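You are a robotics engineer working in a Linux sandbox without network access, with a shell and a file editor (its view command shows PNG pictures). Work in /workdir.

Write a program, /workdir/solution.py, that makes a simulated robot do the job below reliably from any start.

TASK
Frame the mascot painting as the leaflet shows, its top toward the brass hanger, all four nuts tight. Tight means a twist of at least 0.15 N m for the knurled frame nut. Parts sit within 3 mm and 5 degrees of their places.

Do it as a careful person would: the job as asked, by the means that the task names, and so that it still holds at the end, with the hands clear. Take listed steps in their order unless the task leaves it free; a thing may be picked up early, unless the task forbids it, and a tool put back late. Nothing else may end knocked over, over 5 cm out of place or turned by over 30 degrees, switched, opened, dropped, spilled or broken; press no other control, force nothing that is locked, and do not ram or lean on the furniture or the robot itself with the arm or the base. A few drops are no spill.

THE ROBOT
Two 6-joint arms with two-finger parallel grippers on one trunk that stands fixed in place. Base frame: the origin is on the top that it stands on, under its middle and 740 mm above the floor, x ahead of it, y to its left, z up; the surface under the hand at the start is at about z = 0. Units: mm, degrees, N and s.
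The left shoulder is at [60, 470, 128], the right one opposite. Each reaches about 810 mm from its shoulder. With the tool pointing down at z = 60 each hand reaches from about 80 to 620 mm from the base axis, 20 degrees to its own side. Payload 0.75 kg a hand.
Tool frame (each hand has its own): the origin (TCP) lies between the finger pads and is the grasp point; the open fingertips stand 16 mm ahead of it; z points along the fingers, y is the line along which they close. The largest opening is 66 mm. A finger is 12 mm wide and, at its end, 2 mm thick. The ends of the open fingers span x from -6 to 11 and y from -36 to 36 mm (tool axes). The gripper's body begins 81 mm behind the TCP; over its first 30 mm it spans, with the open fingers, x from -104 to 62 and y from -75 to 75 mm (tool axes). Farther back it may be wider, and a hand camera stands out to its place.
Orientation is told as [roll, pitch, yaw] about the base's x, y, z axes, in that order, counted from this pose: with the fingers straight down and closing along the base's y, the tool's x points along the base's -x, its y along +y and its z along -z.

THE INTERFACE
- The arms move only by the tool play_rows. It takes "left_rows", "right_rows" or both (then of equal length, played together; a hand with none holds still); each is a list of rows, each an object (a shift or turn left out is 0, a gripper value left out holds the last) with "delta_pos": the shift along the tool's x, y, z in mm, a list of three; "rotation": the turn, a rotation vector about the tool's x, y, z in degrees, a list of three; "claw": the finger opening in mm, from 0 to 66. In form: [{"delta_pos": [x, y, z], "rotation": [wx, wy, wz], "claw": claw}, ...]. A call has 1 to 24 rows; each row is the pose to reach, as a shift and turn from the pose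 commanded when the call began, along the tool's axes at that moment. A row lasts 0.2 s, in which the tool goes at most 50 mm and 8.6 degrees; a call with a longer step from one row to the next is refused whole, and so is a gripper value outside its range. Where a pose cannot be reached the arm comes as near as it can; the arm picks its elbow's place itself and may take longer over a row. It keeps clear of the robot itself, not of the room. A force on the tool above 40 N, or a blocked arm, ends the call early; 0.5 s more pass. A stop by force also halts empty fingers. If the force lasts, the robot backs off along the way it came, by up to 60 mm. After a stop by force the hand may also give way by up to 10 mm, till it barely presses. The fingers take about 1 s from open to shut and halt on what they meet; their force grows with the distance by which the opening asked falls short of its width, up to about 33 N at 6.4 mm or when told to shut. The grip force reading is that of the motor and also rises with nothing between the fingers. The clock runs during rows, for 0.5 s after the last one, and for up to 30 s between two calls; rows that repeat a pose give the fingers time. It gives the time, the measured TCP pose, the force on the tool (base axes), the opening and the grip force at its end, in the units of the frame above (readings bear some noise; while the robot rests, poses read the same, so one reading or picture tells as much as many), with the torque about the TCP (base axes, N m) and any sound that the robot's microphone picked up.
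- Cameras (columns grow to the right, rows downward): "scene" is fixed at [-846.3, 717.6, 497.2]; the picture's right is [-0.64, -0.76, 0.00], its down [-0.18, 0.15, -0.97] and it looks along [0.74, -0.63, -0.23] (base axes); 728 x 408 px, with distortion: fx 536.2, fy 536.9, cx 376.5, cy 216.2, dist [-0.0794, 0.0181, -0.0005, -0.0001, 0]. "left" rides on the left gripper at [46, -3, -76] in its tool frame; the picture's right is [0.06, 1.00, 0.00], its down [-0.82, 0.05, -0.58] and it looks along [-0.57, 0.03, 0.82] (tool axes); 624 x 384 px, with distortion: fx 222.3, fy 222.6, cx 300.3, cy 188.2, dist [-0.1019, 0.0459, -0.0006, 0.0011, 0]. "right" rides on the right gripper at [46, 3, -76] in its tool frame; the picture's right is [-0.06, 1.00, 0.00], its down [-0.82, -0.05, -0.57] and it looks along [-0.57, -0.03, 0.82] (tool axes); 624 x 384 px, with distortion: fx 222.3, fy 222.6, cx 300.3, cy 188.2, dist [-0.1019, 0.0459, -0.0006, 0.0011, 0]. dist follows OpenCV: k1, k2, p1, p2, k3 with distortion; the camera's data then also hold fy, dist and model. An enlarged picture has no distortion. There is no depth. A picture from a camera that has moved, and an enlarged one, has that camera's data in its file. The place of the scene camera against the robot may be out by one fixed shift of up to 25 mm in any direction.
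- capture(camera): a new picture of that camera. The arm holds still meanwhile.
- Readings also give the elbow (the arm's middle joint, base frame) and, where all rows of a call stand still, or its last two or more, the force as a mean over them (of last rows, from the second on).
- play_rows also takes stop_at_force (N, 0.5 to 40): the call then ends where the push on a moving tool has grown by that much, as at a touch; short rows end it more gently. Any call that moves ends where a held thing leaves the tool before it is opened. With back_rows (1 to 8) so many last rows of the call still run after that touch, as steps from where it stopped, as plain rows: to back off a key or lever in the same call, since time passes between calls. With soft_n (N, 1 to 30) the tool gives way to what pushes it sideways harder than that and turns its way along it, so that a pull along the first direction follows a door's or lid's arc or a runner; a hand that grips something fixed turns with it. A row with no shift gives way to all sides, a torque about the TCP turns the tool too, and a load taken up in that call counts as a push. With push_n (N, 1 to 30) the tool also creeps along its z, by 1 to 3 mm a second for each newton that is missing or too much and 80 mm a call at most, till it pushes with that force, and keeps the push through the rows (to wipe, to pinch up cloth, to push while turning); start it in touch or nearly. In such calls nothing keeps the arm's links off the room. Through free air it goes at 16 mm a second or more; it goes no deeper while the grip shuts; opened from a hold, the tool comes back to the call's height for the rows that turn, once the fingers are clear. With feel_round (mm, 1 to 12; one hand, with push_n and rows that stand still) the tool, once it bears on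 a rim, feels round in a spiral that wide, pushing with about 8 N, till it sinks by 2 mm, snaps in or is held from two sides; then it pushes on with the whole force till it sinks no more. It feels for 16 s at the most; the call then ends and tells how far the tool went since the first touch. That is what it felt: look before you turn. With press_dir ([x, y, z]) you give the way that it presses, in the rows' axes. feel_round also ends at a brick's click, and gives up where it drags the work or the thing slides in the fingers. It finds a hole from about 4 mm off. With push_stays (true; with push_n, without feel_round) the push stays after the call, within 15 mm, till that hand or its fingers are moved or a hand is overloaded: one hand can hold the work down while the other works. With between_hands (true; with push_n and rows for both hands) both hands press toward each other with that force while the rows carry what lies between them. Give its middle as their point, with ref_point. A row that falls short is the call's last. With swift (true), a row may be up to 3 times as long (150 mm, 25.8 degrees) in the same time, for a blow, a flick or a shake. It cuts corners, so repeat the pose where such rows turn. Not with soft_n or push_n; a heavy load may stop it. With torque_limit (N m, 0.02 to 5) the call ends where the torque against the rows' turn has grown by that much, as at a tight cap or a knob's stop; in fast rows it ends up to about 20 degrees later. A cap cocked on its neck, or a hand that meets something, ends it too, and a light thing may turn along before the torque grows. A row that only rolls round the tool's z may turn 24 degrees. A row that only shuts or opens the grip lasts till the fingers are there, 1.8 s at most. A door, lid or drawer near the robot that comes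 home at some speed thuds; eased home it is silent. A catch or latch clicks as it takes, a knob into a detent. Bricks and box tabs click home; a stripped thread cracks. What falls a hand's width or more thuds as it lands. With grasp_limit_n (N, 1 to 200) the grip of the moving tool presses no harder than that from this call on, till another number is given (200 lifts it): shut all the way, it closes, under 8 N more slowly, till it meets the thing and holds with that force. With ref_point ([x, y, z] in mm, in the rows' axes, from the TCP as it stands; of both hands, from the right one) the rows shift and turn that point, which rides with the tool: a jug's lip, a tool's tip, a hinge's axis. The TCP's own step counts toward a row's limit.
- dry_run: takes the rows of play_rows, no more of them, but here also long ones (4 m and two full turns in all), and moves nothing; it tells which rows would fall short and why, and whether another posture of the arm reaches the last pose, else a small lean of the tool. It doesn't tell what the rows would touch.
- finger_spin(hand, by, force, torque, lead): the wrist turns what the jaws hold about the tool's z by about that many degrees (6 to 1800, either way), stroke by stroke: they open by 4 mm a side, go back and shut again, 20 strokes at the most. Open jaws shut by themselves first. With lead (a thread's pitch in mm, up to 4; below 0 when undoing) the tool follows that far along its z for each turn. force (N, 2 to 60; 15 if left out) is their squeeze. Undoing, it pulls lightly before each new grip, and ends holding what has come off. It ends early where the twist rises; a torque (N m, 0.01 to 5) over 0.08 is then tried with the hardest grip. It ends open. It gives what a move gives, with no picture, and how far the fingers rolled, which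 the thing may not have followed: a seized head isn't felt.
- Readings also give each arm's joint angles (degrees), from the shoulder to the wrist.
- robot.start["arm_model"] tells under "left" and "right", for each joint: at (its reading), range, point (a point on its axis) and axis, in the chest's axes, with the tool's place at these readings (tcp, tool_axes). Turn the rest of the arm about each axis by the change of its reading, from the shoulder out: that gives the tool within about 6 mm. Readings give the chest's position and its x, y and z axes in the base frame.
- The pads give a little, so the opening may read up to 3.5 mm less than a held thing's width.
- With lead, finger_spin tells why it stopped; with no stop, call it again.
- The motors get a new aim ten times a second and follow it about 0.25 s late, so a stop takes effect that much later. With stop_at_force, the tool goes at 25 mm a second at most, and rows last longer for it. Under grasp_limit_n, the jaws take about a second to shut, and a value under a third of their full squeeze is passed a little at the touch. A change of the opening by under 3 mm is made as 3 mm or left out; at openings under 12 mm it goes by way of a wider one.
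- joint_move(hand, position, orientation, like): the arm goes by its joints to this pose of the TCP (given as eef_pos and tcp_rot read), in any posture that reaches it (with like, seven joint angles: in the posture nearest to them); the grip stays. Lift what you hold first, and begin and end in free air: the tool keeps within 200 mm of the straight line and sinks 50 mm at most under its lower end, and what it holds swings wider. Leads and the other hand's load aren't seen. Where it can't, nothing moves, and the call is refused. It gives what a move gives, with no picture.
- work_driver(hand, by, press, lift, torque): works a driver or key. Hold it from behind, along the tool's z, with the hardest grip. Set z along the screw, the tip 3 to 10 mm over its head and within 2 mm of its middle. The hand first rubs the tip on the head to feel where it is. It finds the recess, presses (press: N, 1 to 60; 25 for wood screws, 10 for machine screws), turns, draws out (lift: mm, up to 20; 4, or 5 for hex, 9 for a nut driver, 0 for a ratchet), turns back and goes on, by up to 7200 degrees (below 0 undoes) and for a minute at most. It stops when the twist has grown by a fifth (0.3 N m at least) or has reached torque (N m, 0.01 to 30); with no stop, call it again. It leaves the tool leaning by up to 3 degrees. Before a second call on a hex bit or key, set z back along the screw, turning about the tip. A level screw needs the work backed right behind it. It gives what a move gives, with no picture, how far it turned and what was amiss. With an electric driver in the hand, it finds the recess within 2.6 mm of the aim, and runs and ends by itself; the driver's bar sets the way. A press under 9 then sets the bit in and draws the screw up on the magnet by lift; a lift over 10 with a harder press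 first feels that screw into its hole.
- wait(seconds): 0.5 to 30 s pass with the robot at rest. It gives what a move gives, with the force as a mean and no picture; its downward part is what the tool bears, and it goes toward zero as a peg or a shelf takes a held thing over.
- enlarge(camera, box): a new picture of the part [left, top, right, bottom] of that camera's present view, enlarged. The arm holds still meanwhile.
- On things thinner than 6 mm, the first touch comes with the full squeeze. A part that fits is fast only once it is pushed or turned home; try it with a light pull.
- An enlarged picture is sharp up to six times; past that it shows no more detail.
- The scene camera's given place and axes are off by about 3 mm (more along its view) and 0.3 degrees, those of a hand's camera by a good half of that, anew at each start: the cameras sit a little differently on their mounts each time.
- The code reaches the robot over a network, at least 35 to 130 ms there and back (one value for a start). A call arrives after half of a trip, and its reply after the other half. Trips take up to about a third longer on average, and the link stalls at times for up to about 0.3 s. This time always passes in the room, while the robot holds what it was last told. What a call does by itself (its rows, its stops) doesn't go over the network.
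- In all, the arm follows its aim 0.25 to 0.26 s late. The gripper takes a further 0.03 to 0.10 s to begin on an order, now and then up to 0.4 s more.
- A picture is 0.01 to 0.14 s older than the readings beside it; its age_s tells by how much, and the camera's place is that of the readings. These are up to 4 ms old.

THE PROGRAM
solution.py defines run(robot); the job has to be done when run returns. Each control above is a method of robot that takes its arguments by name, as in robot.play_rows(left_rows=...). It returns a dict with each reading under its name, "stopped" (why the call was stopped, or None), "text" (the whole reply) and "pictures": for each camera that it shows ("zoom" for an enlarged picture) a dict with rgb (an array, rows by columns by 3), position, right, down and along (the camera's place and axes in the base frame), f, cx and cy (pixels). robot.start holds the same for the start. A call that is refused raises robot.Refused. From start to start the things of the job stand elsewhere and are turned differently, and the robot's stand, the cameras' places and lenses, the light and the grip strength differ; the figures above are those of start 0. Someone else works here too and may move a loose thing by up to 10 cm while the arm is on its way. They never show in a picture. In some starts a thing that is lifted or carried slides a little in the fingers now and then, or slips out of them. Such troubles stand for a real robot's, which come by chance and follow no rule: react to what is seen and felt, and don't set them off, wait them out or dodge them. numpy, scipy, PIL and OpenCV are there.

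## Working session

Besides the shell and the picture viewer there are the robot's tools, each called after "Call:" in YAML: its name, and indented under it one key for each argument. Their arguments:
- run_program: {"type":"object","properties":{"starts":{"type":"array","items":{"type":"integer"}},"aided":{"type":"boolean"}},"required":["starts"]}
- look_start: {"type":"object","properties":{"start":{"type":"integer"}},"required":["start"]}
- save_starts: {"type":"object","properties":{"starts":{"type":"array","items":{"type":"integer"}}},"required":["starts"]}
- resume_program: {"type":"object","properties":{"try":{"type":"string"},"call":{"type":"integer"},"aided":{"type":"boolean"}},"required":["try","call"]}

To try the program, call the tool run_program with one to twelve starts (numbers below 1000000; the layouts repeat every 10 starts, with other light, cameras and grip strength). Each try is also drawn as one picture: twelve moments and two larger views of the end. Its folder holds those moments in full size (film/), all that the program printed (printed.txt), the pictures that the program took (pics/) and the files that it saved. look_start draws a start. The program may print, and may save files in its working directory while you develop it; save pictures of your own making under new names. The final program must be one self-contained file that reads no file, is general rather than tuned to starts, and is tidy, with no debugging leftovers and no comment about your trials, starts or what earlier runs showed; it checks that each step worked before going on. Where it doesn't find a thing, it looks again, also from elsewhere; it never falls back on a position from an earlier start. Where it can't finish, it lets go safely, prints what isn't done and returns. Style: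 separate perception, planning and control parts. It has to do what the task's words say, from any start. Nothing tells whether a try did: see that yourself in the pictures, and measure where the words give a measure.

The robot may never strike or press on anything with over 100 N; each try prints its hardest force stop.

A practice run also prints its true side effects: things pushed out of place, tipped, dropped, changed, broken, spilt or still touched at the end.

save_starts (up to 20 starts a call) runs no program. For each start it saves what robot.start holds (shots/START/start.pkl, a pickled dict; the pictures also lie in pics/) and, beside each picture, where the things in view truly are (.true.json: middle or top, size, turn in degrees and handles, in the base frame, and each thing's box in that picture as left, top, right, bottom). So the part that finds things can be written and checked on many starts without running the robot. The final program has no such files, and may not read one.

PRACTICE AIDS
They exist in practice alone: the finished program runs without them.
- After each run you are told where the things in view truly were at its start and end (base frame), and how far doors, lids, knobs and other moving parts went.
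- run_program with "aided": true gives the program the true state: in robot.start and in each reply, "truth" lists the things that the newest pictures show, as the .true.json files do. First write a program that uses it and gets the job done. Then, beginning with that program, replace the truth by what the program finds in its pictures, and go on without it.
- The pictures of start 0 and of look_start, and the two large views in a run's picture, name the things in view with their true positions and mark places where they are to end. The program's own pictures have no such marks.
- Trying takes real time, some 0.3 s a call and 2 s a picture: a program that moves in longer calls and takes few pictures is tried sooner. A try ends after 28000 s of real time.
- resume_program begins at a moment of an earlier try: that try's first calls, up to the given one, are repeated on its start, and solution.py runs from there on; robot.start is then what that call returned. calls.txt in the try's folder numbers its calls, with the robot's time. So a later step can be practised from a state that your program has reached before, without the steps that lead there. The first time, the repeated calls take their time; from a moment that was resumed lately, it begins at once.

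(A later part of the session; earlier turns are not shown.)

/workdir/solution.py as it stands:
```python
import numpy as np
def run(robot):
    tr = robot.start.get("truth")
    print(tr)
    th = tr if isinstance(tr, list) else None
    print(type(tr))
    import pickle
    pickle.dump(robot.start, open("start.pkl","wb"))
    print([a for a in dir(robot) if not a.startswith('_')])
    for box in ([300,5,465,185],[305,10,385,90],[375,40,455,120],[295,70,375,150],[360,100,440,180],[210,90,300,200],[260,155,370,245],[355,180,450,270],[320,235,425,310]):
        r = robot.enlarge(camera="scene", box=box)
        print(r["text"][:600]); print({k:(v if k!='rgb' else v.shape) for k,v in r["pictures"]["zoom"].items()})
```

Call:
run_program:
  starts: [5]
  aided: true

```text
start 5: the program ran to its end; ended at 0 s after 9 calls; force stops 0; side effects: none; picture: runs/003_start5/film.png
truly, at the start (base frame, mm): mascot painting middle [230.0, 214.0, 86.0], turned 17.0 degrees; cream window mount middle [202.0, 306.0, 86.0], turned 17.0 degrees; clear acrylic pane middle [216.0, 260.0, 86.0], turned 17.0 degrees; red picture frame middle [214.0, -181.0, 6.0], turned -77.0 degrees; knurled frame nut middle [74.0, -52.0, 7.0], turned -125.0 degrees; knurled frame nut middle [-31.0, -121.0, 7.0], turned -102.0 degrees; knurled frame nut middle [19.0, -174.0, 7.0], turned -125.0 degrees; knurled frame nut middle [45.0, -287.0, 7.0], turned -55.0 degrees; slotted sheet stand middle [217.0, 258.0, 13.0], turned -73.0 degrees; leaflet middle [475.0, 42.0, 133.0], turned -96.0 degrees; frame back panel middle [174.0, 50.0, 61.0], turned -90.0 degrees
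truly, at the end (base frame, mm): mascot painting middle [230.0, 214.0, 86.0], turned 17.0 degrees; cream window mount middle [202.0, 306.0, 86.0], turned 17.0 degrees; clear acrylic pane middle [216.0, 260.0, 86.0], turned 17.0 degrees; red picture frame middle [214.0, -181.0, 6.0], turned -77.0 degrees; knurled frame nut middle [74.0, -52.0, 7.0], turned -125.0 degrees; knurled frame nut middle [-31.0, -121.0, 7.0], turned -102.0 degrees; knurled frame nut middle [19.0, -174.0, 7.0], turned -125.0 degrees; knurled frame nut middle [45.0, -287.0, 7.0], turned -55.0 degrees; slotted sheet stand middle [217.0, 258.0, 13.0], turned -73.0 degrees; leaflet middle [475.0, 42.0, 133.0], turned -96.0 degrees; frame back panel middle [174.0, 50.0, 61.0], turned -90.0 degrees
': 917.0, 'cx': 350.2, 'cy': 477.7, 'age_s': 0.102, 'rgb': (409, 728, 3)}
4.90 times; it has an f, cx and cy of its own
{'position': array([-155.1, -294.2, 1049.3]), 'right': array([ 0.4315, -0.9021,  0.    ]), 'down': array([-0.8405, -0.402 , -0.3632]), 'along': array([ 0.3277,  0.1567, -0.9317]), 'f': 2031.3, 'cx': 521.6, 'cy': 1031.0, 'age_s': 0.085, 'rgb': (409, 728, 3)}
4.96 times; it has an f, cx and cy of its own
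{'position': array([-155.1, -294.2, 1049.3]), 'right': array([ 0.4315, -0.9021,  0.    ]), 'down': array([-0.8405, -0.402 , -0.3632]), 'along': array([ 0.3277,  0.1567, -0.9317]), 'f': 2053.7, 'cx': 169.9, 'cy': 886.8, 'age_s': 0.058, 'rgb': (409, 728, 3)}
5.01 times; it has an f, cx and cy of its own
{'position': array([-155.1, -294.2, 1049.3]), 'right': array([ 0.4315, -0.9021,  0.    ]), 'down': array([-0.8405, -0.402 , -0.3632]), 'along': array([ 0.3277,  0.1567, -0.9317]), 'f': 2076.6, 'cx': 574.6, 'cy': 740.7, 'age_s': 0.098, 'rgb': (409, 728, 3)}
5.06 times; it has an f, cx and cy of its own
{'position': array([-155.1, -294.2, 1049.3]), 'right': array([ 0.4315, -0.9021,  0.    ]), 'down': array([-0.8405, -0.402 , -0.3632]), 'along': array([ 0.3277,  0.1567, -0.9317]), 'f': 2097.7, 'cx': 243.8, 'cy': 592.0, 'age_s': 0.071, 'rgb': (409, 728, 3)}
3.64 times; it has an f, cx and cy of its own
{'position': array([-155.1, -294.2, 1049.3]), 'right': array([ 0.4315, -0.9021,  0.    ]), 'down': array([-0.8405, -0.402 , -0.3632]), 'along': array([ 0.3277,  0.1567, -0.9317]), 'f': 1507.8, 'cx': 812.5, 'cy': 467.6, 'age_s': 0.055, 'rgb': (409, 728, 3)}
4.51 times; it has an f, cx and cy of its own
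{'position': array([-155.1, -294.2, 1049.3]), 'right': array([ 0.4315, -0.9021,  0.    ]), 'down': array([-0.8405, -0.402 , -0.3632]), 'along': array([ 0.3277,  0.1567, -0.9317]), 'f': 1870.0, 'cx': 643.4, 'cy': 278.0, 'age_s': 0.095, 'rgb': (409, 728, 3)}
4.53 times; it has an f, cx and cy of its own
{'position': array([-155.1, -294.2, 1049.3]), 'right': array([ 0.4315, -0.9021,  0.    ]), 'down': array([-0.8405, -0.402 , -0.3632]), 'along': array([ 0.3277,  0.1567, -0.9317]), 'f': 1877.6, 'cx': 245.5, 'cy': 164.0, 'age_s': 0.078, 'rgb': (409, 728, 3)}
5.41 times; it has an f, cx and cy of its own
{'position': array([-155.1, -294.2, 1049.3]), 'right': array([ 0.4315, -0.9021,  0.    ]), 'down': array([-0.8405, -0.402 , -0.3632]), 'along': array([ 0.3277,  0.1567, -0.9317]), 'f': 2241.7, 'cx': 385.5, 'cy': -101.6, 'age_s': 0.051, 'rgb': (409, 728, 3)}
```

```bash
cd /workdir; ls -R runs/003_start5; head -c 3500 runs/003_start5/printed.txt; cat runs/003_start5/calls.txt | head; cat > mont.py <<'EOF'
import sys, cv2, numpy as np
def mont(files, out, cols=2, w=None):
    ims=[cv2.imread(f) if isinstance(f,str) else f for f in files]
    W=w or max(i.shape[1] for i in ims)
    ims=[cv2.resize(i,(W,int(round(i.shape[0]*W/i.shape[1]))),interpolation=cv2.INTER_AREA if W<i.shape[1] else cv2.INTER_CUBIC) if i.shape[1]!=W else i for i in ims]
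    H=max(i.shape[0] for i in ims)
    rows=(len(ims)+cols-1)//cols
    g=np.zeros((rows*H,cols*W,3),np.uint8)
    for k,i in enumerate(ims):
        g[k//cols*H:k//cols*H+i.shape[0],k%cols*W:k%cols*W+W]=i
        if isinstance(files[k],str): cv2.putText(g,files[k].split('/')[-1][:-4],(k%cols*W+3,k//cols*H+12),0,0.45,(0,255,255),1)
    cv2.imwrite(out,g)
if __name__=='__main__':
    mont(sys.argv[4:],sys.argv[1],int(sys.argv[2]),int(sys.argv[3]) or None)
EOF
python3 mont.py pics/m.png 2 0 runs/003_start5/pics/*zoom*.png
```

```text
runs/003_start5:
calls.txt
film
film.png
pics
printed.txt
solution.py
start.pkl

runs/003_start5/film:
00_0s.png
01_0s.png
02_0s.png
03_0s.png
04_0s.png
05_0s.png
06_0s.png
07_0s.png
08_0s.png
09_0s.png
10_0s.png
11_0s.png

runs/003_start5/pics:
000_left.json
000_left.png
000_right.json
000_right.png
000_scene.json
000_scene.png
001_zoom.json
001_zoom.png
002_zoom.json
002_zoom.png
003_zoom.json
003_zoom.png
004_zoom.json
004_zoom.png
005_zoom.json
005_zoom.png
006_zoom.json
006_zoom.png
007_zoom.json
007_zoom.png
008_zoom.json
008_zoom.png
009_zoom.json
009_zoom.png
[{'name': 'mascot painting', 'centre': [230.0, 214.0, 86.0], 'size': [200.0, 160.0, 3.0], 'yaw': 17.0, 'tilt': 89, 'foot_top_z': [6.0, 166.0]}, {'name': 'cream window mount', 'centre': [202.0, 306.0, 86.0], 'size': [200.0, 160.0, 2.0], 'yaw': 17.0, 'tilt': 89, 'foot_top_z': [6.0, 166.0]}, {'name': 'clear acrylic pane', 'centre': [216.0, 260.0, 86.0], 'size': [200.0, 160.0, 3.0], 'yaw': 17.0, 'tilt': 89, 'foot_top_z': [6.0, 166.0]}, {'name': 'red picture frame', 'centre': [214.0, -181.0, 6.0], 'size': [200.0, 160.0, 12.0], 'yaw': -77.0, 'tilt': 0, 'foot_top_z': [0.0, 12.0]}, {'name': 'knurled frame nut', 'centre': [74.0, -52.0, 7.0], 'size': [22.0, 22.0, 13.0], 'yaw': -125.0, 'tilt':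 0, 'foot_top_z': [0.0, 13.0]}, {'name': 'knurled frame nut', 'centre': [-31.0, -121.0, 7.0], 'size': [22.0, 22.0, 13.0], 'yaw': -102.0, 'tilt': 0, 'foot_top_z': [0.0, 13.0]}, {'name': 'knurled frame nut', 'centre': [19.0, -174.0, 7.0], 'size': [22.0, 22.0, 13.0], 'yaw': -125.0, 'tilt': 0, 'foot_top_z': [0.0, 13.0]}, {'name': 'knurled frame nut', 'centre': [45.0, -287.0, 7.0], 'size': [22.0, 22.0, 13.0], 'yaw': -55.0, 'tilt': 0, 'foot_top_z': [0.0, 13.0]}, {'name': 'slotted sheet stand', 'centre': [217.0, 258.0, 13.0], 'size': [140.0, 140.0, 26.0], 'yaw': -73.0, 'tilt': 0, 'foot_top_z': [0.0, 26.0]}, {'name': 'leaflet', 'centre': [475.0, 42.0, 133.0], 'size': [420.0, 193.0, 265.0], 'yaw': -96.0, 'tilt': 0, 'foot_top_z': [0.0, 265.0]}, {'name': 'frame back panel', 'centre': [174.0, 50.0, 61.0], 'size': [200.0, 188.0, 41.0], 'yaw': -90.0, 'tilt': 0, 'foot_top_z': [40.0, 81.0]}]
<class 'list'>
['Refused', 'start']
2.21 times; it has an f, cx and cy of its own
{'position': array([-155.1, -294.2, 1049.3]), 'right': array([ 0.4315, -0.9021,  0.    ]), 'down': array([-0.8405, -0.402 , -0.3632]), 'along': array([ 0.3277,  0.1567, -0.9317]), 'f': 917.0, 'cx': 350.2, 'cy': 477.7, 'age_s': 0.102, 'rgb': (409, 728, 3)}
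4.90 times; it has an f, cx and cy of its own
{'position': array([-155.1, -294.2, 1049.3]), 'right': array([ 0.4315, -0.9021,  0.    ]), 'down': array([-0.8405, -0.402 , -0.3632]), 'along': array([ 0.3277,  0.1567, -0.9317]), 'f': 2031.3, 'cx': 521.6, 'cy': 1031.0, 'age_s': 0.085, 'rgb': (409, 728, 3)}
4.96 times; it has an f, cx and cy of its own
{'position': array([-155.1, -294.2, 1049.3]), 'right': array([ 0.4315, -0.9021,  0.    ]), 'down': array([-0.8405, -0.402 , -0.3632]), 'along': array([ 0.3277,  0.1567, -0.9317]), 'f': 2053.7, 'cx': 169.9, 'cy': 886.8, 'age_s': 0.058, 'rgb': (409, 728, 3)}
5.01 times; it has an f, cx and cy of its own
{'position': array([-155.1, -294.2, 1049.3]), 'right': array([ 0.4315, -0.9021,  0.    ]), 'down': array([-0.8405, -0.402 , -0.3632]), 'along': array([ 0.3277,  0.1567, -0.9317]), 'f': 2076.6, 'cx': 574.6, 'cy': 740.7, 'age_s': 0.098, 'rgb': (409, 728, 3)}
5.06 times; it has an f, cx and cy of its own
{'position': array([-155.1, -294.2, 1049.3]), 'right': array([ 0.4315, -0.9021,  0.    ]), 'down': array([-0.8405, -0.402 , -0.3632]), 'along': array([ 0.3277,  0.1567, -0.9317]), 'f': 2097.7, 'cx': 243.8, 'cy': 592.0, 'age_s': 0.071, 'rgb': (409, 728, 3)}
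3.64 times; it has an f, cx and cy of its own
{'position': array([-155.1, -294.2, 1049.3]), 'right': array([ 0.4315, -0.9021,  0.    ]), 'down': array([-0.8405, -0.402 , -0.3632]), 'along': array([ 0.3277,  0.1567, -0.9317]), 'f': 1507.8, 'cx': 812.5, 'cy': 467.6, 'age_s': 0.055, 'rgb': (409, 728, 3)}
4.51 times; it has an f, cx and cy of its own
{'position': array([1 0.0 s enlarge
2 0.1 s enlarge
3 0.1 s enlarge
4 0.2 s enlarge
5 0.2 s enlarge
6 0.3 s enlarge
7 0.3 s enlarge
8 0.3 s enlarge
9 0.4 s enlarge
```

View /workdir/pics/m.png

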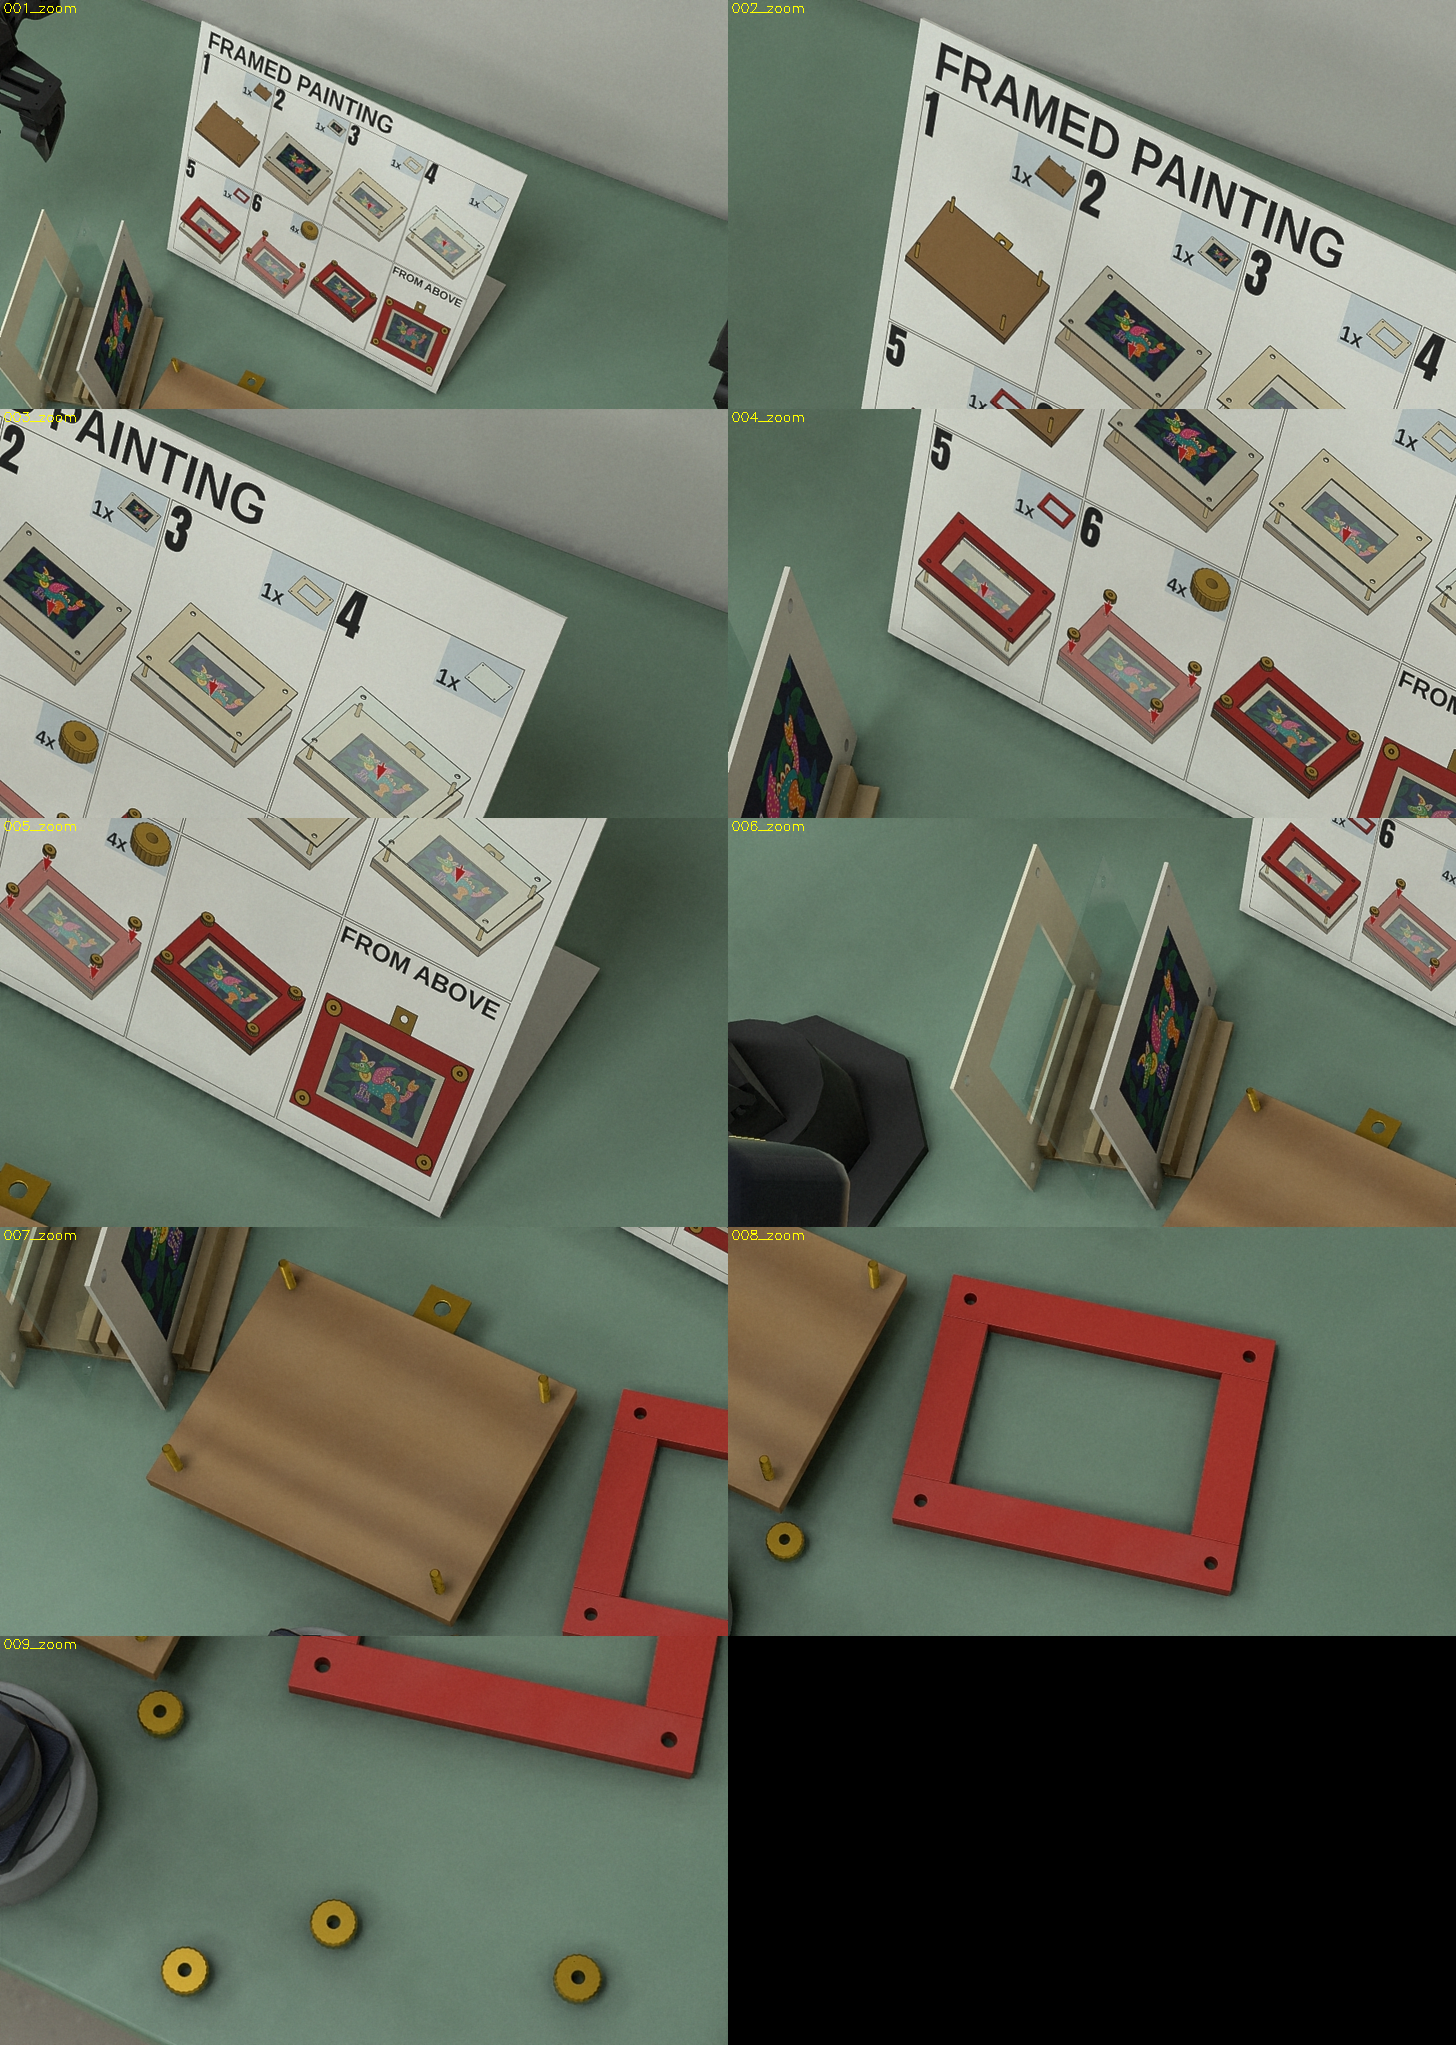

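View /workdir/runs/003_start5/film.png

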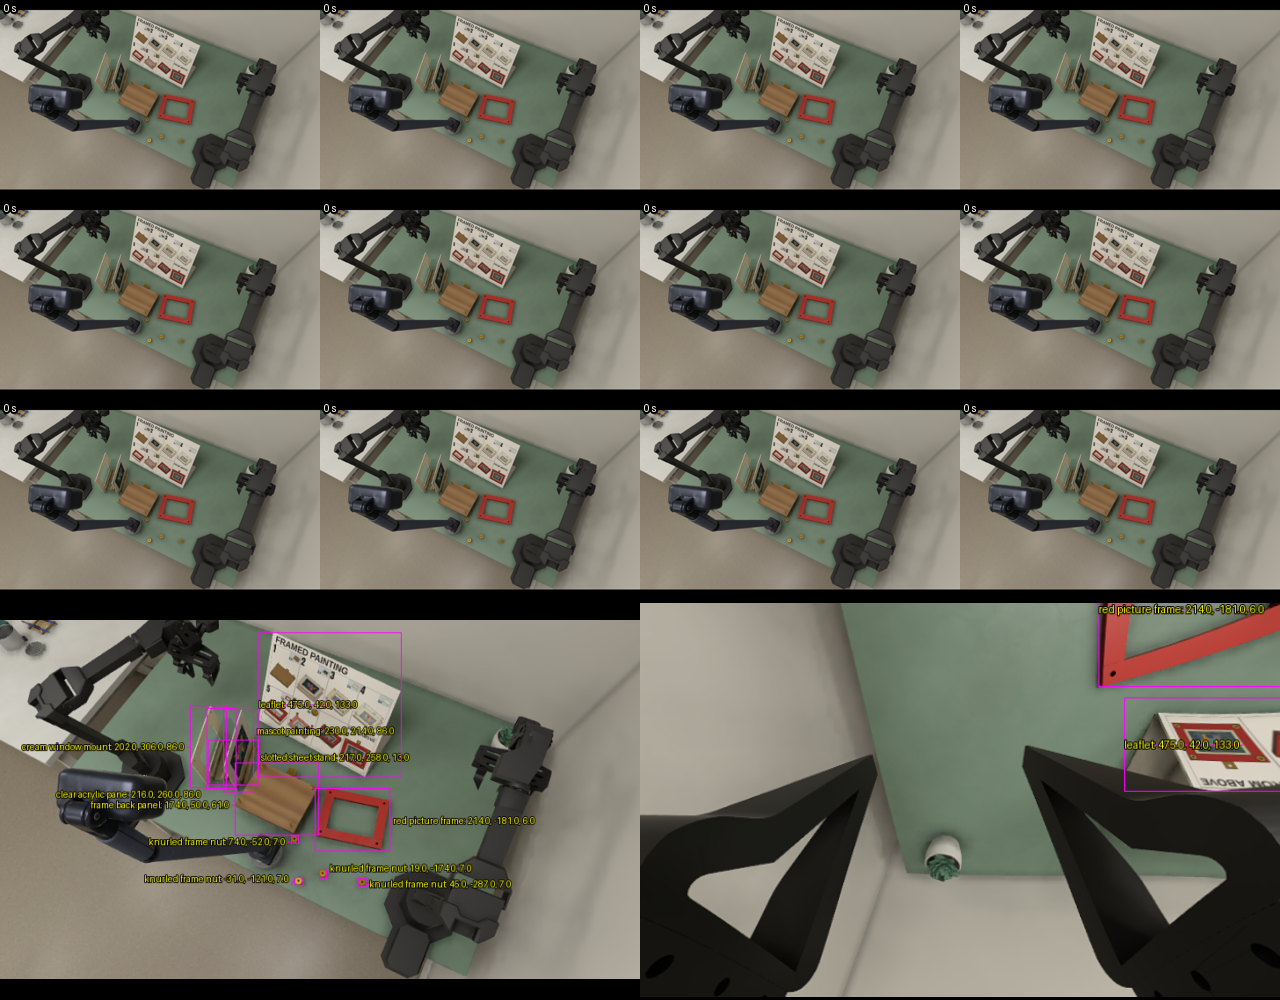

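```bash
cd /workdir; cat > dev.py <<'EOF'
import json, cv2, numpy as np, glob, pickle
def load(path):
    p=json.load(open(path[:-4]+'.json'))
    for k in ('position','right','down','along','dist'):
        if k in p: p[k]=np.array(p[k],float)
    p['rgb']=cv2.imread(path)[:,:,::-1].copy()
    return p
def proj(p,X):
    X=np.asarray(X,float)
    d=X-p['position']
    z=d@p['along']; x=d@p['right']/z; y=d@p['down']/z
    if 'dist' in p:
        k1,k2,p1,p2,k3=p['dist']; r2=x*x+y*y
        f=1+k1*r2+k2*r2*r2+k3*r2**3
        x,y=x*f+2*p1*x*y+p2*(r2+2*x*x), y*f+p1*(r2+2*y*y)+2*p2*x*y
    return np.stack([p['f']*x+p['cx'],p.get('fy',p['f'])*y+p['cy']],-1)
def ortho(p,c,u,v,w,h,s):
    a,b=np.meshgrid((np.arange(int(w*s))+.5)/s-w/2,(np.arange(int(h*s))+.5)/s-h/2)
    X=np.array(c,float)+a[...,None]*np.array(u,float)+b[...,None]*np.array(v,float)
    uv=proj(p,X).astype(np.float32)
    return cv2.remap(p['rgb'],uv[...,0],uv[...,1],cv2.INTER_CUBIC)
def grid(im,w,h,s,step=10):
    im=im.copy()
    for x in np.arange(-int(w/2/step)*step,w/2,step):
        X=int((x+w/2)*s); im[:,min(X,im.shape[1]-1)]=im[:,min(X,im.shape[1]-1)]//2+100; cv2.putText(im,str(int(x)),(X,10),0,.3,(255,255,0))
    for y in np.arange(-int(h/2/step)*step,h/2,step):
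        Y=int((y+h/2)*s); im[min(Y,im.shape[0]-1)]=im[min(Y,im.shape[0]-1)]//2+100; cv2.putText(im,str(int(y)),(0,Y),0,.3,(255,255,0))
    return im
def save(n,im): cv2.imwrite(n,im[:,:,::-1] if im.ndim==3 else im)
EOF
python3 -c "
from dev import *
p=load('runs/003_start5/pics/008_zoom.png')
a=np.radians(-77);u=[np.cos(a),np.sin(a),0];v=[np.sin(a),-np.cos(a),0]
i1=grid(ortho(p,[214,-181,12],u,v,220,180,4),220,180,4)
p=load('runs/003_start5/pics/007_zoom.png')
i2=grid(ortho(p,[160,50,49],[0,-1,0],[-1,0,0],220,230,4),220,230,4)
save('pics/m.png',np.vstack([i1,i2]))
"
```

```text
(no output)
```

View /workdir/pics/m.png

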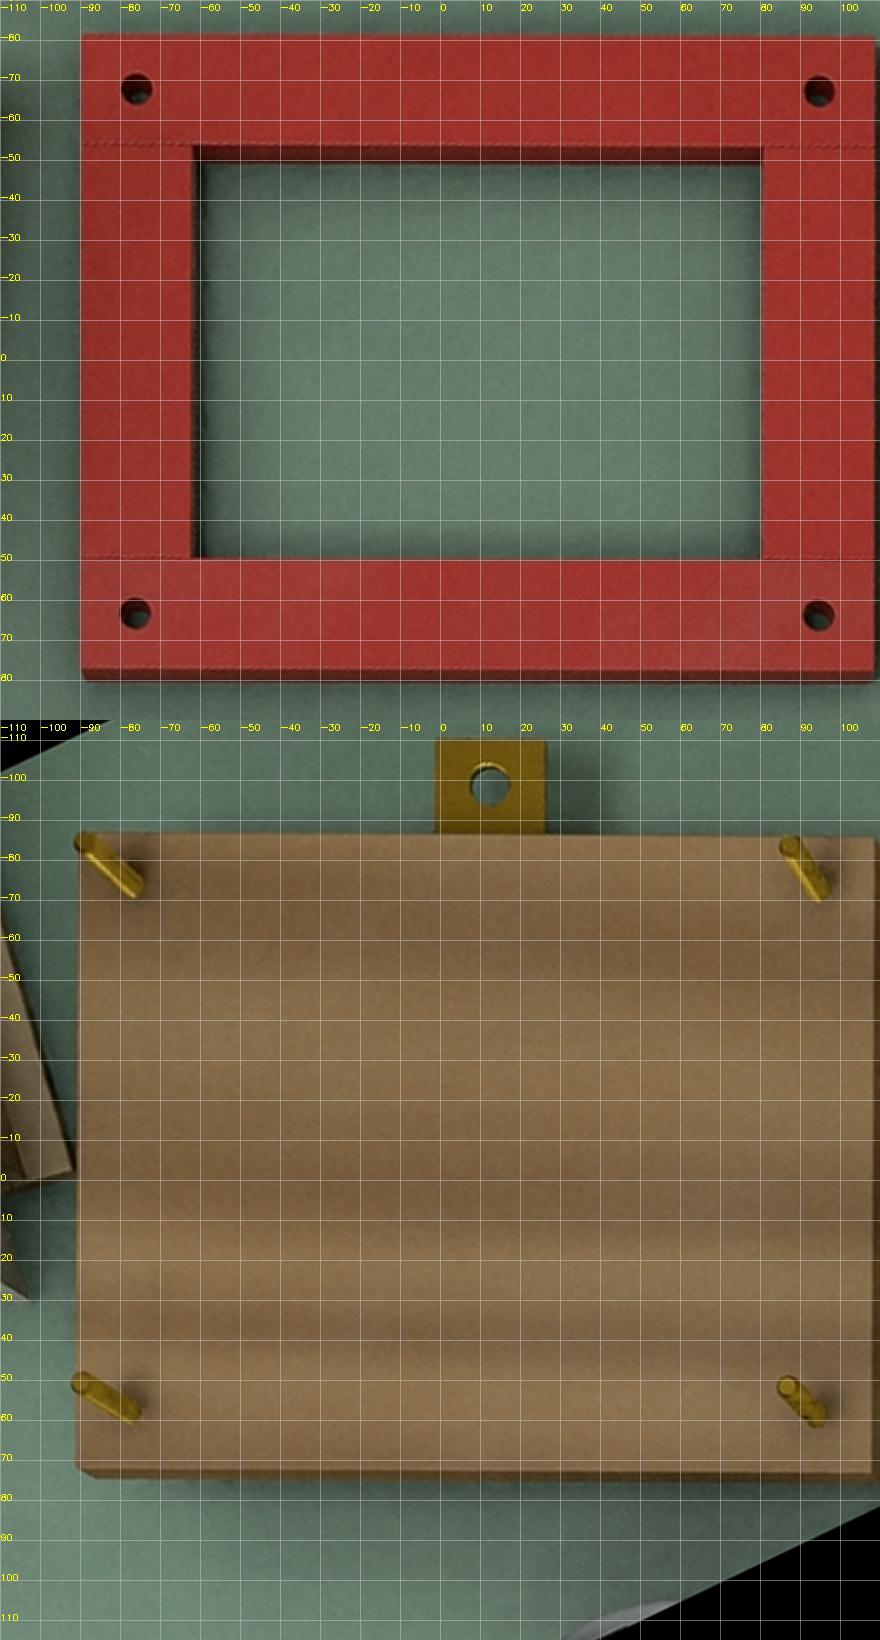

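```bash
cd /workdir; mkdir -p src; cat > src/base.py <<'EOF'
import numpy as np, cv2, pickle
from scipy.spatial.transform import Rotation as Rot
DOWN = np.diag([-1.0, 1.0, -1.0])
def unit(v):
    v=np.asarray(v,float); return v/np.linalg.norm(v,axis=-1,keepdims=True)
def rotv(v): return Rot.from_rotvec(np.asarray(v,float),degrees=True).as_matrix()
def logr(R): return Rot.from_matrix(R).as_rotvec(degrees=True)
def pose(R=np.eye(3),p=(0,0,0)):
    T=np.eye(4); T[:3,:3]=R; T[:3,3]=p; return T
def inv(T): return pose(T[:3,:3].T,-T[:3,:3].T@T[:3,3])
def apply(T,X): return np.asarray(X,float)@T[:3,:3].T+T[:3,3]
def from_rpy(r): return Rot.from_euler('xyz',r,degrees=True).as_matrix()@DOWN
def to_rpy(R): return Rot.from_matrix(R@DOWN).as_euler('xyz',degrees=True)
J6=[0,1,3,4,5,6]
class Kin:
    def __init__(s,start,side):
        m=start['arm_model'][side]
        C=pose(np.array(start['chest axes']).T,start['chest position'])
        C=pose(np.eye(3),[0,0,128])
        s.q0=np.array(m['at'])[J6]; s.lim=np.array(m['range'])[J6]
        s.pt=apply(C,np.array(m['point'])[J6]); s.ax=unit(np.array(m['axis'])[J6])
        s.T0=C@pose(Rot.from_matrix(np.array(m['tool_axes']).T).as_matrix(),m['tcp'])
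    def chain(s,q):
        T=np.eye(4); pts=[];axs=[]
        for i in range(6):
            pts.append(apply(T,s.pt[i])); axs.append(T[:3,:3]@s.ax[i])
            R=rotv(s.ax[i]*(q[i]-s.q0[i])); T=T@pose(R,s.pt[i]-R@s.pt[i])
        return T@s.T0,np.array(pts),np.array(axs)
    def fk(s,q): return s.chain(q)[0]
    def ik(s,T,q):
        q=np.array(q,float)
        for _ in range(60):
            F,p,a=s.chain(q)
            e=np.r_[T[:3,3]-F[:3,3],3*logr(T[:3,:3]@F[:3,:3].T)]
            if np.abs(e).max()<1e-3: return q
            J=np.vstack([np.radians(np.cross(a,F[:3,3]-p)).T,3*a.T])
            d=np.linalg.solve(J.T@J+1e-3*np.eye(6),J.T@e)
            q+=d*min(1,15/np.abs(d).max())
        return None
class Arm:
    def __init__(s,robot,side,log):
        s.robot=robot; s.side=side; s.kin=Kin(robot.start,side); s.log=log
        s.read(robot.start); s.cmd=s.T.copy()
    def read(s,r):
        k=s.side+'_'
        s.T=pose(from_rpy(r[k+'tcp_rot']),r[k+'eef_pos']); s.q=np.array(r[k+'joint angles'])[J6]
        s.F=np.array(r[k+'contact_force']); s.M=np.array(r[k+'ft_torque']); s.w=r[k+'grip_width']; s.r=r
    def note(s,what,r):
        s.read(r); s.log.append((what,s.side,s.cmd.copy(),{k:v for k,v in r.items() if k!='pictures'},list(r.get('pictures',{}))))
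    def rows(s,Ts,claw=None,**kw):
        rows=[]
        for T in Ts:
            D=inv(s.cmd)@T
            row={'delta_pos':D[:3,3].tolist(),'rotation':logr(D[:3,:3]).tolist()}
            if claw is not None: row['claw']=claw
            rows.append(row)
        r=s.robot.play_rows(**{s.side+'_rows':rows},**kw)
        s.cmd=Ts[-1].copy(); s.note('rows',r)
        if r['stopped']: print('STOPPED',r['stopped'])
        return r
    def line(s,T,step=25,turn=6,hold=0,**kw):
        d=T[:3,3]-s.cmd[:3,3]; w=logr(T[:3,:3]@s.cmd[:3,:3].T)
        n=int(max(1,np.ceil(np.linalg.norm(d)/step),np.ceil(np.linalg.norm(w)/turn)))
        Ts=[pose(rotv(w*k/n)@s.cmd[:3,:3],s.cmd[:3,3]+d*k/n) for k in range(1,n+1)]+[T]*hold
        for i in range(0,len(Ts),24):
            r=s.rows(Ts[i:i+24],**kw)
            if r['stopped']: break
        return r
    def jmove(s,T,like=None):
        kw={} if like is None else {'like':[float(x) for x in np.insert(like,2,0)]}
        r=s.robot.joint_move(hand=s.side,position=T[:3,3].tolist(),orientation=to_rpy(T[:3,:3]).tolist(),**kw)
        s.cmd=T.copy(); s.note('jmove',r); return r
    def show(s,tag=''):
        qc=s.kin.ik(s.cmd,s.q); qr=s.kin.ik(s.T,s.q)
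        print(tag,s.side,'t',s.r['time_s'],'p',s.T[:3,3],'dp',np.round(s.T[:3,3]-s.cmd[:3,3],1),'dr',np.round(logr(s.T[:3,:3]@s.cmd[:3,:3].T),1),'q',s.q,'dq',None if qc is None or qr is None else np.round(qr-qc,2),'F',s.F,'w',s.w)
def down(p,yaw=0,pitch=0): return pose(rotv([0,0,yaw])@rotv([0,pitch,0])@DOWN,p)
np.set_printoptions(suppress=True,linewidth=220,precision=2)
EOF
cat > src/e1.py <<'EOF'
def run(robot):
    log=[]; L=Arm(robot,'left',log); R=Arm(robot,'right',log)
    try:
        def cap(A):
            r=robot.capture(camera=A.side); log.append(('cap',A.side,A.T.copy(),A.q.copy(),r['pictures'][A.side])); return r
        r=R.line(down([160,-10,260],90)); print(r['text']); print(list(r['pictures'])); R.show()
        r=cap(R); print(r['text'], list(r))
        for p,yaw,pitch in [([160,-10,180],90,0),([120,30,200],0,0),([160,-80,200],90,-15),([160,30,200],45,10),([200,10,220],135,0),([160,-150,250],90,-25),([160,-200,160],90,-55),([120,50,220],-45,0)]:
            R.line(down(p,yaw,pitch),hold=2); R.show(); cap(R)
        R.line(down([160,-10,180],90),hold=3); R.show('base'); cap(R)
        T=R.cmd.copy()
        for ax in range(3):
            for d in [1,2,3,4,6,8,7,6,5,4,2,0]:
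                U=T.copy(); U[ax,3]+=d; R.line(U); R.show(f'ax{ax} {d}')
        r=robot.wait(seconds=3); R.note('wait',r); R.show('wait'); cap(R)
        r=robot.wait(seconds=10); R.note('wait',r); R.show('wait')
        R.line(R.cmd,claw=0); R.show('shut'); cap(R)
        r=R.jmove(down([250,-350,250],30)); print(r['text']); R.show()
        L.line(down([250,300,300],-30))
        for p,yaw,pitch in [([160,100,280],-90,0),([160,80,220],-90,0),([120,50,220],0,0),([160,150,250],-90,-15),([160,70,230],-45,10),([200,80,230],-135,0),([160,230,280],-90,-25),([120,50,230],45,0)]:
            L.line(down(p,yaw,pitch),hold=2); L.show(); cap(L)
        print(robot.dry_run(left_rows=[{'delta_pos':[0,0,10]},{'delta_pos':[0,-800,10]}])['text'])
    finally:
        pickle.dump((robot.start,log),open('log.pkl','wb'))
EOF
cat src/base.py src/e1.py > solution.py
```

```text
(no output)
```

Call:
run_program:
  starts: [5]

```text
start 5: the program ran to its end; ended at 114 s after 83 calls; force stops 0; side effects: none; picture: runs/004_start5/film.png
truly, at the start (base frame, mm): mascot painting middle [230.0, 214.0, 86.0], turned 17.0 degrees; cream window mount middle [202.0, 306.0, 86.0], turned 17.0 degrees; clear acrylic pane middle [216.0, 260.0, 86.0], turned 17.0 degrees; red picture frame middle [214.0, -181.0, 6.0], turned -77.0 degrees; knurled frame nut middle [74.0, -52.0, 7.0], turned -125.0 degrees; knurled frame nut middle [-31.0, -121.0, 7.0], turned -102.0 degrees; knurled frame nut middle [19.0, -174.0, 7.0], turned -125.0 degrees; knurled frame nut middle [45.0, -287.0, 7.0], turned -55.0 degrees; slotted sheet stand middle [217.0, 258.0, 13.0], turned -73.0 degrees; leaflet middle [475.0, 42.0, 133.0], turned -96.0 degrees; frame back panel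 middle [174.0, 50.0, 61.0], turned -90.0 degrees
truly, at the end (base frame, mm): mascot painting middle [230.0, 214.0, 86.0], turned 17.0 degrees; cream window mount middle [202.0, 306.0, 86.0], turned 17.0 degrees; clear acrylic pane middle [216.0, 260.0, 86.0], turned 17.0 degrees; red picture frame middle [214.0, -181.0, 6.0], turned -77.0 degrees; knurled frame nut middle [74.0, -52.0, 7.0], turned -125.0 degrees; knurled frame nut middle [-31.0, -121.0, 7.0], turned -102.0 degrees; knurled frame nut middle [19.0, -174.0, 7.0], turned -125.0 degrees; knurled frame nut middle [45.0, -287.0, 7.0], turned -55.0 degrees; frame back panel middle [174.0, 50.0, 61.0], turned -90.0 degrees; slotted sheet stand middle [217.0, 258.0, 13.0], turned -73.0 degrees; leaflet middle [475.0, 42.0, 133.0], turned -96.0 degrees
  0.27] F [-0.1  2.3 -0.7] w 0.0
time_s: 83.5
left_eef_pos: [326.5, 356.1, 250.2]
left_tcp_rot: [0.6, 1.2, -0.1]
left_contact_force: [0.3, -0.4, 0.0]
left_ft_torque: [-0.01, 0.01, 0.0]
left_grip_width: 66.0
left_finger_force: 0.1
left_joint angles: [23.2, -12.2, 0.0, 99.1, -0.1, 94.4, 23.0]
left_elbow: [54.9, 471.9, 433.9]
right_eef_pos: [251.1, -348.1, 246.6]
right_tcp_rot: [0.1, 0.8, 30.6]
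right_contact_force: [4.9, 3.0, 1.8]
right_ft_torque: [0.01, -0.1, 0.04]
right_grip_width: 0.0
right_finger_force: 26.8
right_joint angles: [32.4, -24.4, 0.0, 110.5, 0.1, 94.7, 1.8]
right_elbow: [1.0, -507.0, 425.9]
chest position: [-0.0, -0.0, 127.9]
chest axes: [[1.0, -0.0001, 0.0], [0.0001, 1.0, 0.0], [0.0, 0.0, 1.0]]
 right t 83.5 p [ 251.1 -348.1  246.6] dp [ 1.1  1.9 -3.4] dr [-0.3  0.7  0.6] q [ 32.4 -24.4 110.5   0.1  94.7   1.8] dq [ 0.15  0.84  0.01  0.13 -0.06 -0.44] F [4.9 3.  1.8] w 0.0
 left t 88.2 p [163.4 104.  276.8] dp [ 3.4  4.  -3.2] dr [ 1.  -0.5  0.6] q [ 74.6   5.7  73.6  -0.8 101.6 -14.9] dq [-0.26 -0.14  0.81 -0.75  0.17  0.19] F [-0.5  5.4 -4.2] w 66.0
 left t 89.8 p [164.9  80.6 220.1] dp [4.9 0.6 0.1] dr [ 0.1 -0.8 -0. ] q [ 75.4   8.5  80.8  -0.8  90.7 -14.7] dq [-0.3   0.06 -0.09 -0.8  -0.07 -0.31] F [-0.3 -1.5  2.5] w 66.0
 left t 93.8 p [123.7  52.6 215.7] dp [ 3.7  2.6 -4.3] dr [ 0.8 -0.6  0.1] q [81.7 12.8 75.6 -0.7 92.3 81.7] dq [-0.21  0.06  0.75 -0.71 -0.1  -0.13] F [-0.2  7.3 -3.3] w 66.0
 left t 98.0 p [158.6 148.7 246.5] dp [-1.4 -1.3 -3.5] dr [ 0.8 -0.5  0.1] q [ 70.4 -13.3 102.    4.3  77.7 -19.9] dq [ 0.86  0.49  0.07 -0.96 -0.05  0.99] F [ 0.5 -5.3  2.9] w 66.0
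 left t 100.8 p [159.3  71.1 226.9] dp [-0.7  1.1 -3.1] dr [ 1.  -0.4 -0.6] q [ 74.1  17.1  67.9   4.2 104.6  29.2] dq [ 0.39  0.32  0.18 -0.71  0.35 -0.23] F [-2.1  7.5 -4.7] w 66.0
 left t 105.0 p [200.1  76.6 223.7] dp [ 0.1 -3.4 -6.3] dr [ 1.3 -0.4 -0.1] q [ 70.8  12.3  74.9  -0.9  94.  -64.4] dq [ 0.52  1.43 -0.78 -0.78  0.5   0.38] F [ 2.  -7.6  3.3] w 66.0
 left t 107.7 p [159.3 230.5 280. ] dp [-0.7  0.5  0. ] dr [ 0.5 -0.9 -0.9] q [ 58.1 -32.6 113.2  12.5  78.3 -33.3] dq [ 0.78 -0.05 -0.11 -0.95  0.14 -0.25] F [ 1.  -3.2  3. ] w 66.0
 left t 113.9 p [118.6  52.  224.8] dp [-1.4  2.  -5.2] dr [ 1.1 -0.9 -0.7] q [ 82.5  13.   73.7  -1.   94.2 126.7] dq [ 0.65  0.14  0.81 -1.06 -0.03 -0.12] F [-1.6  6.6 -3.2] w 66.0
left hand would fall short: row 2 (row 2: the arm is stretched; short by 674.0 mm and 0.0 degrees; no clear posture reaches the last pose from here)
```

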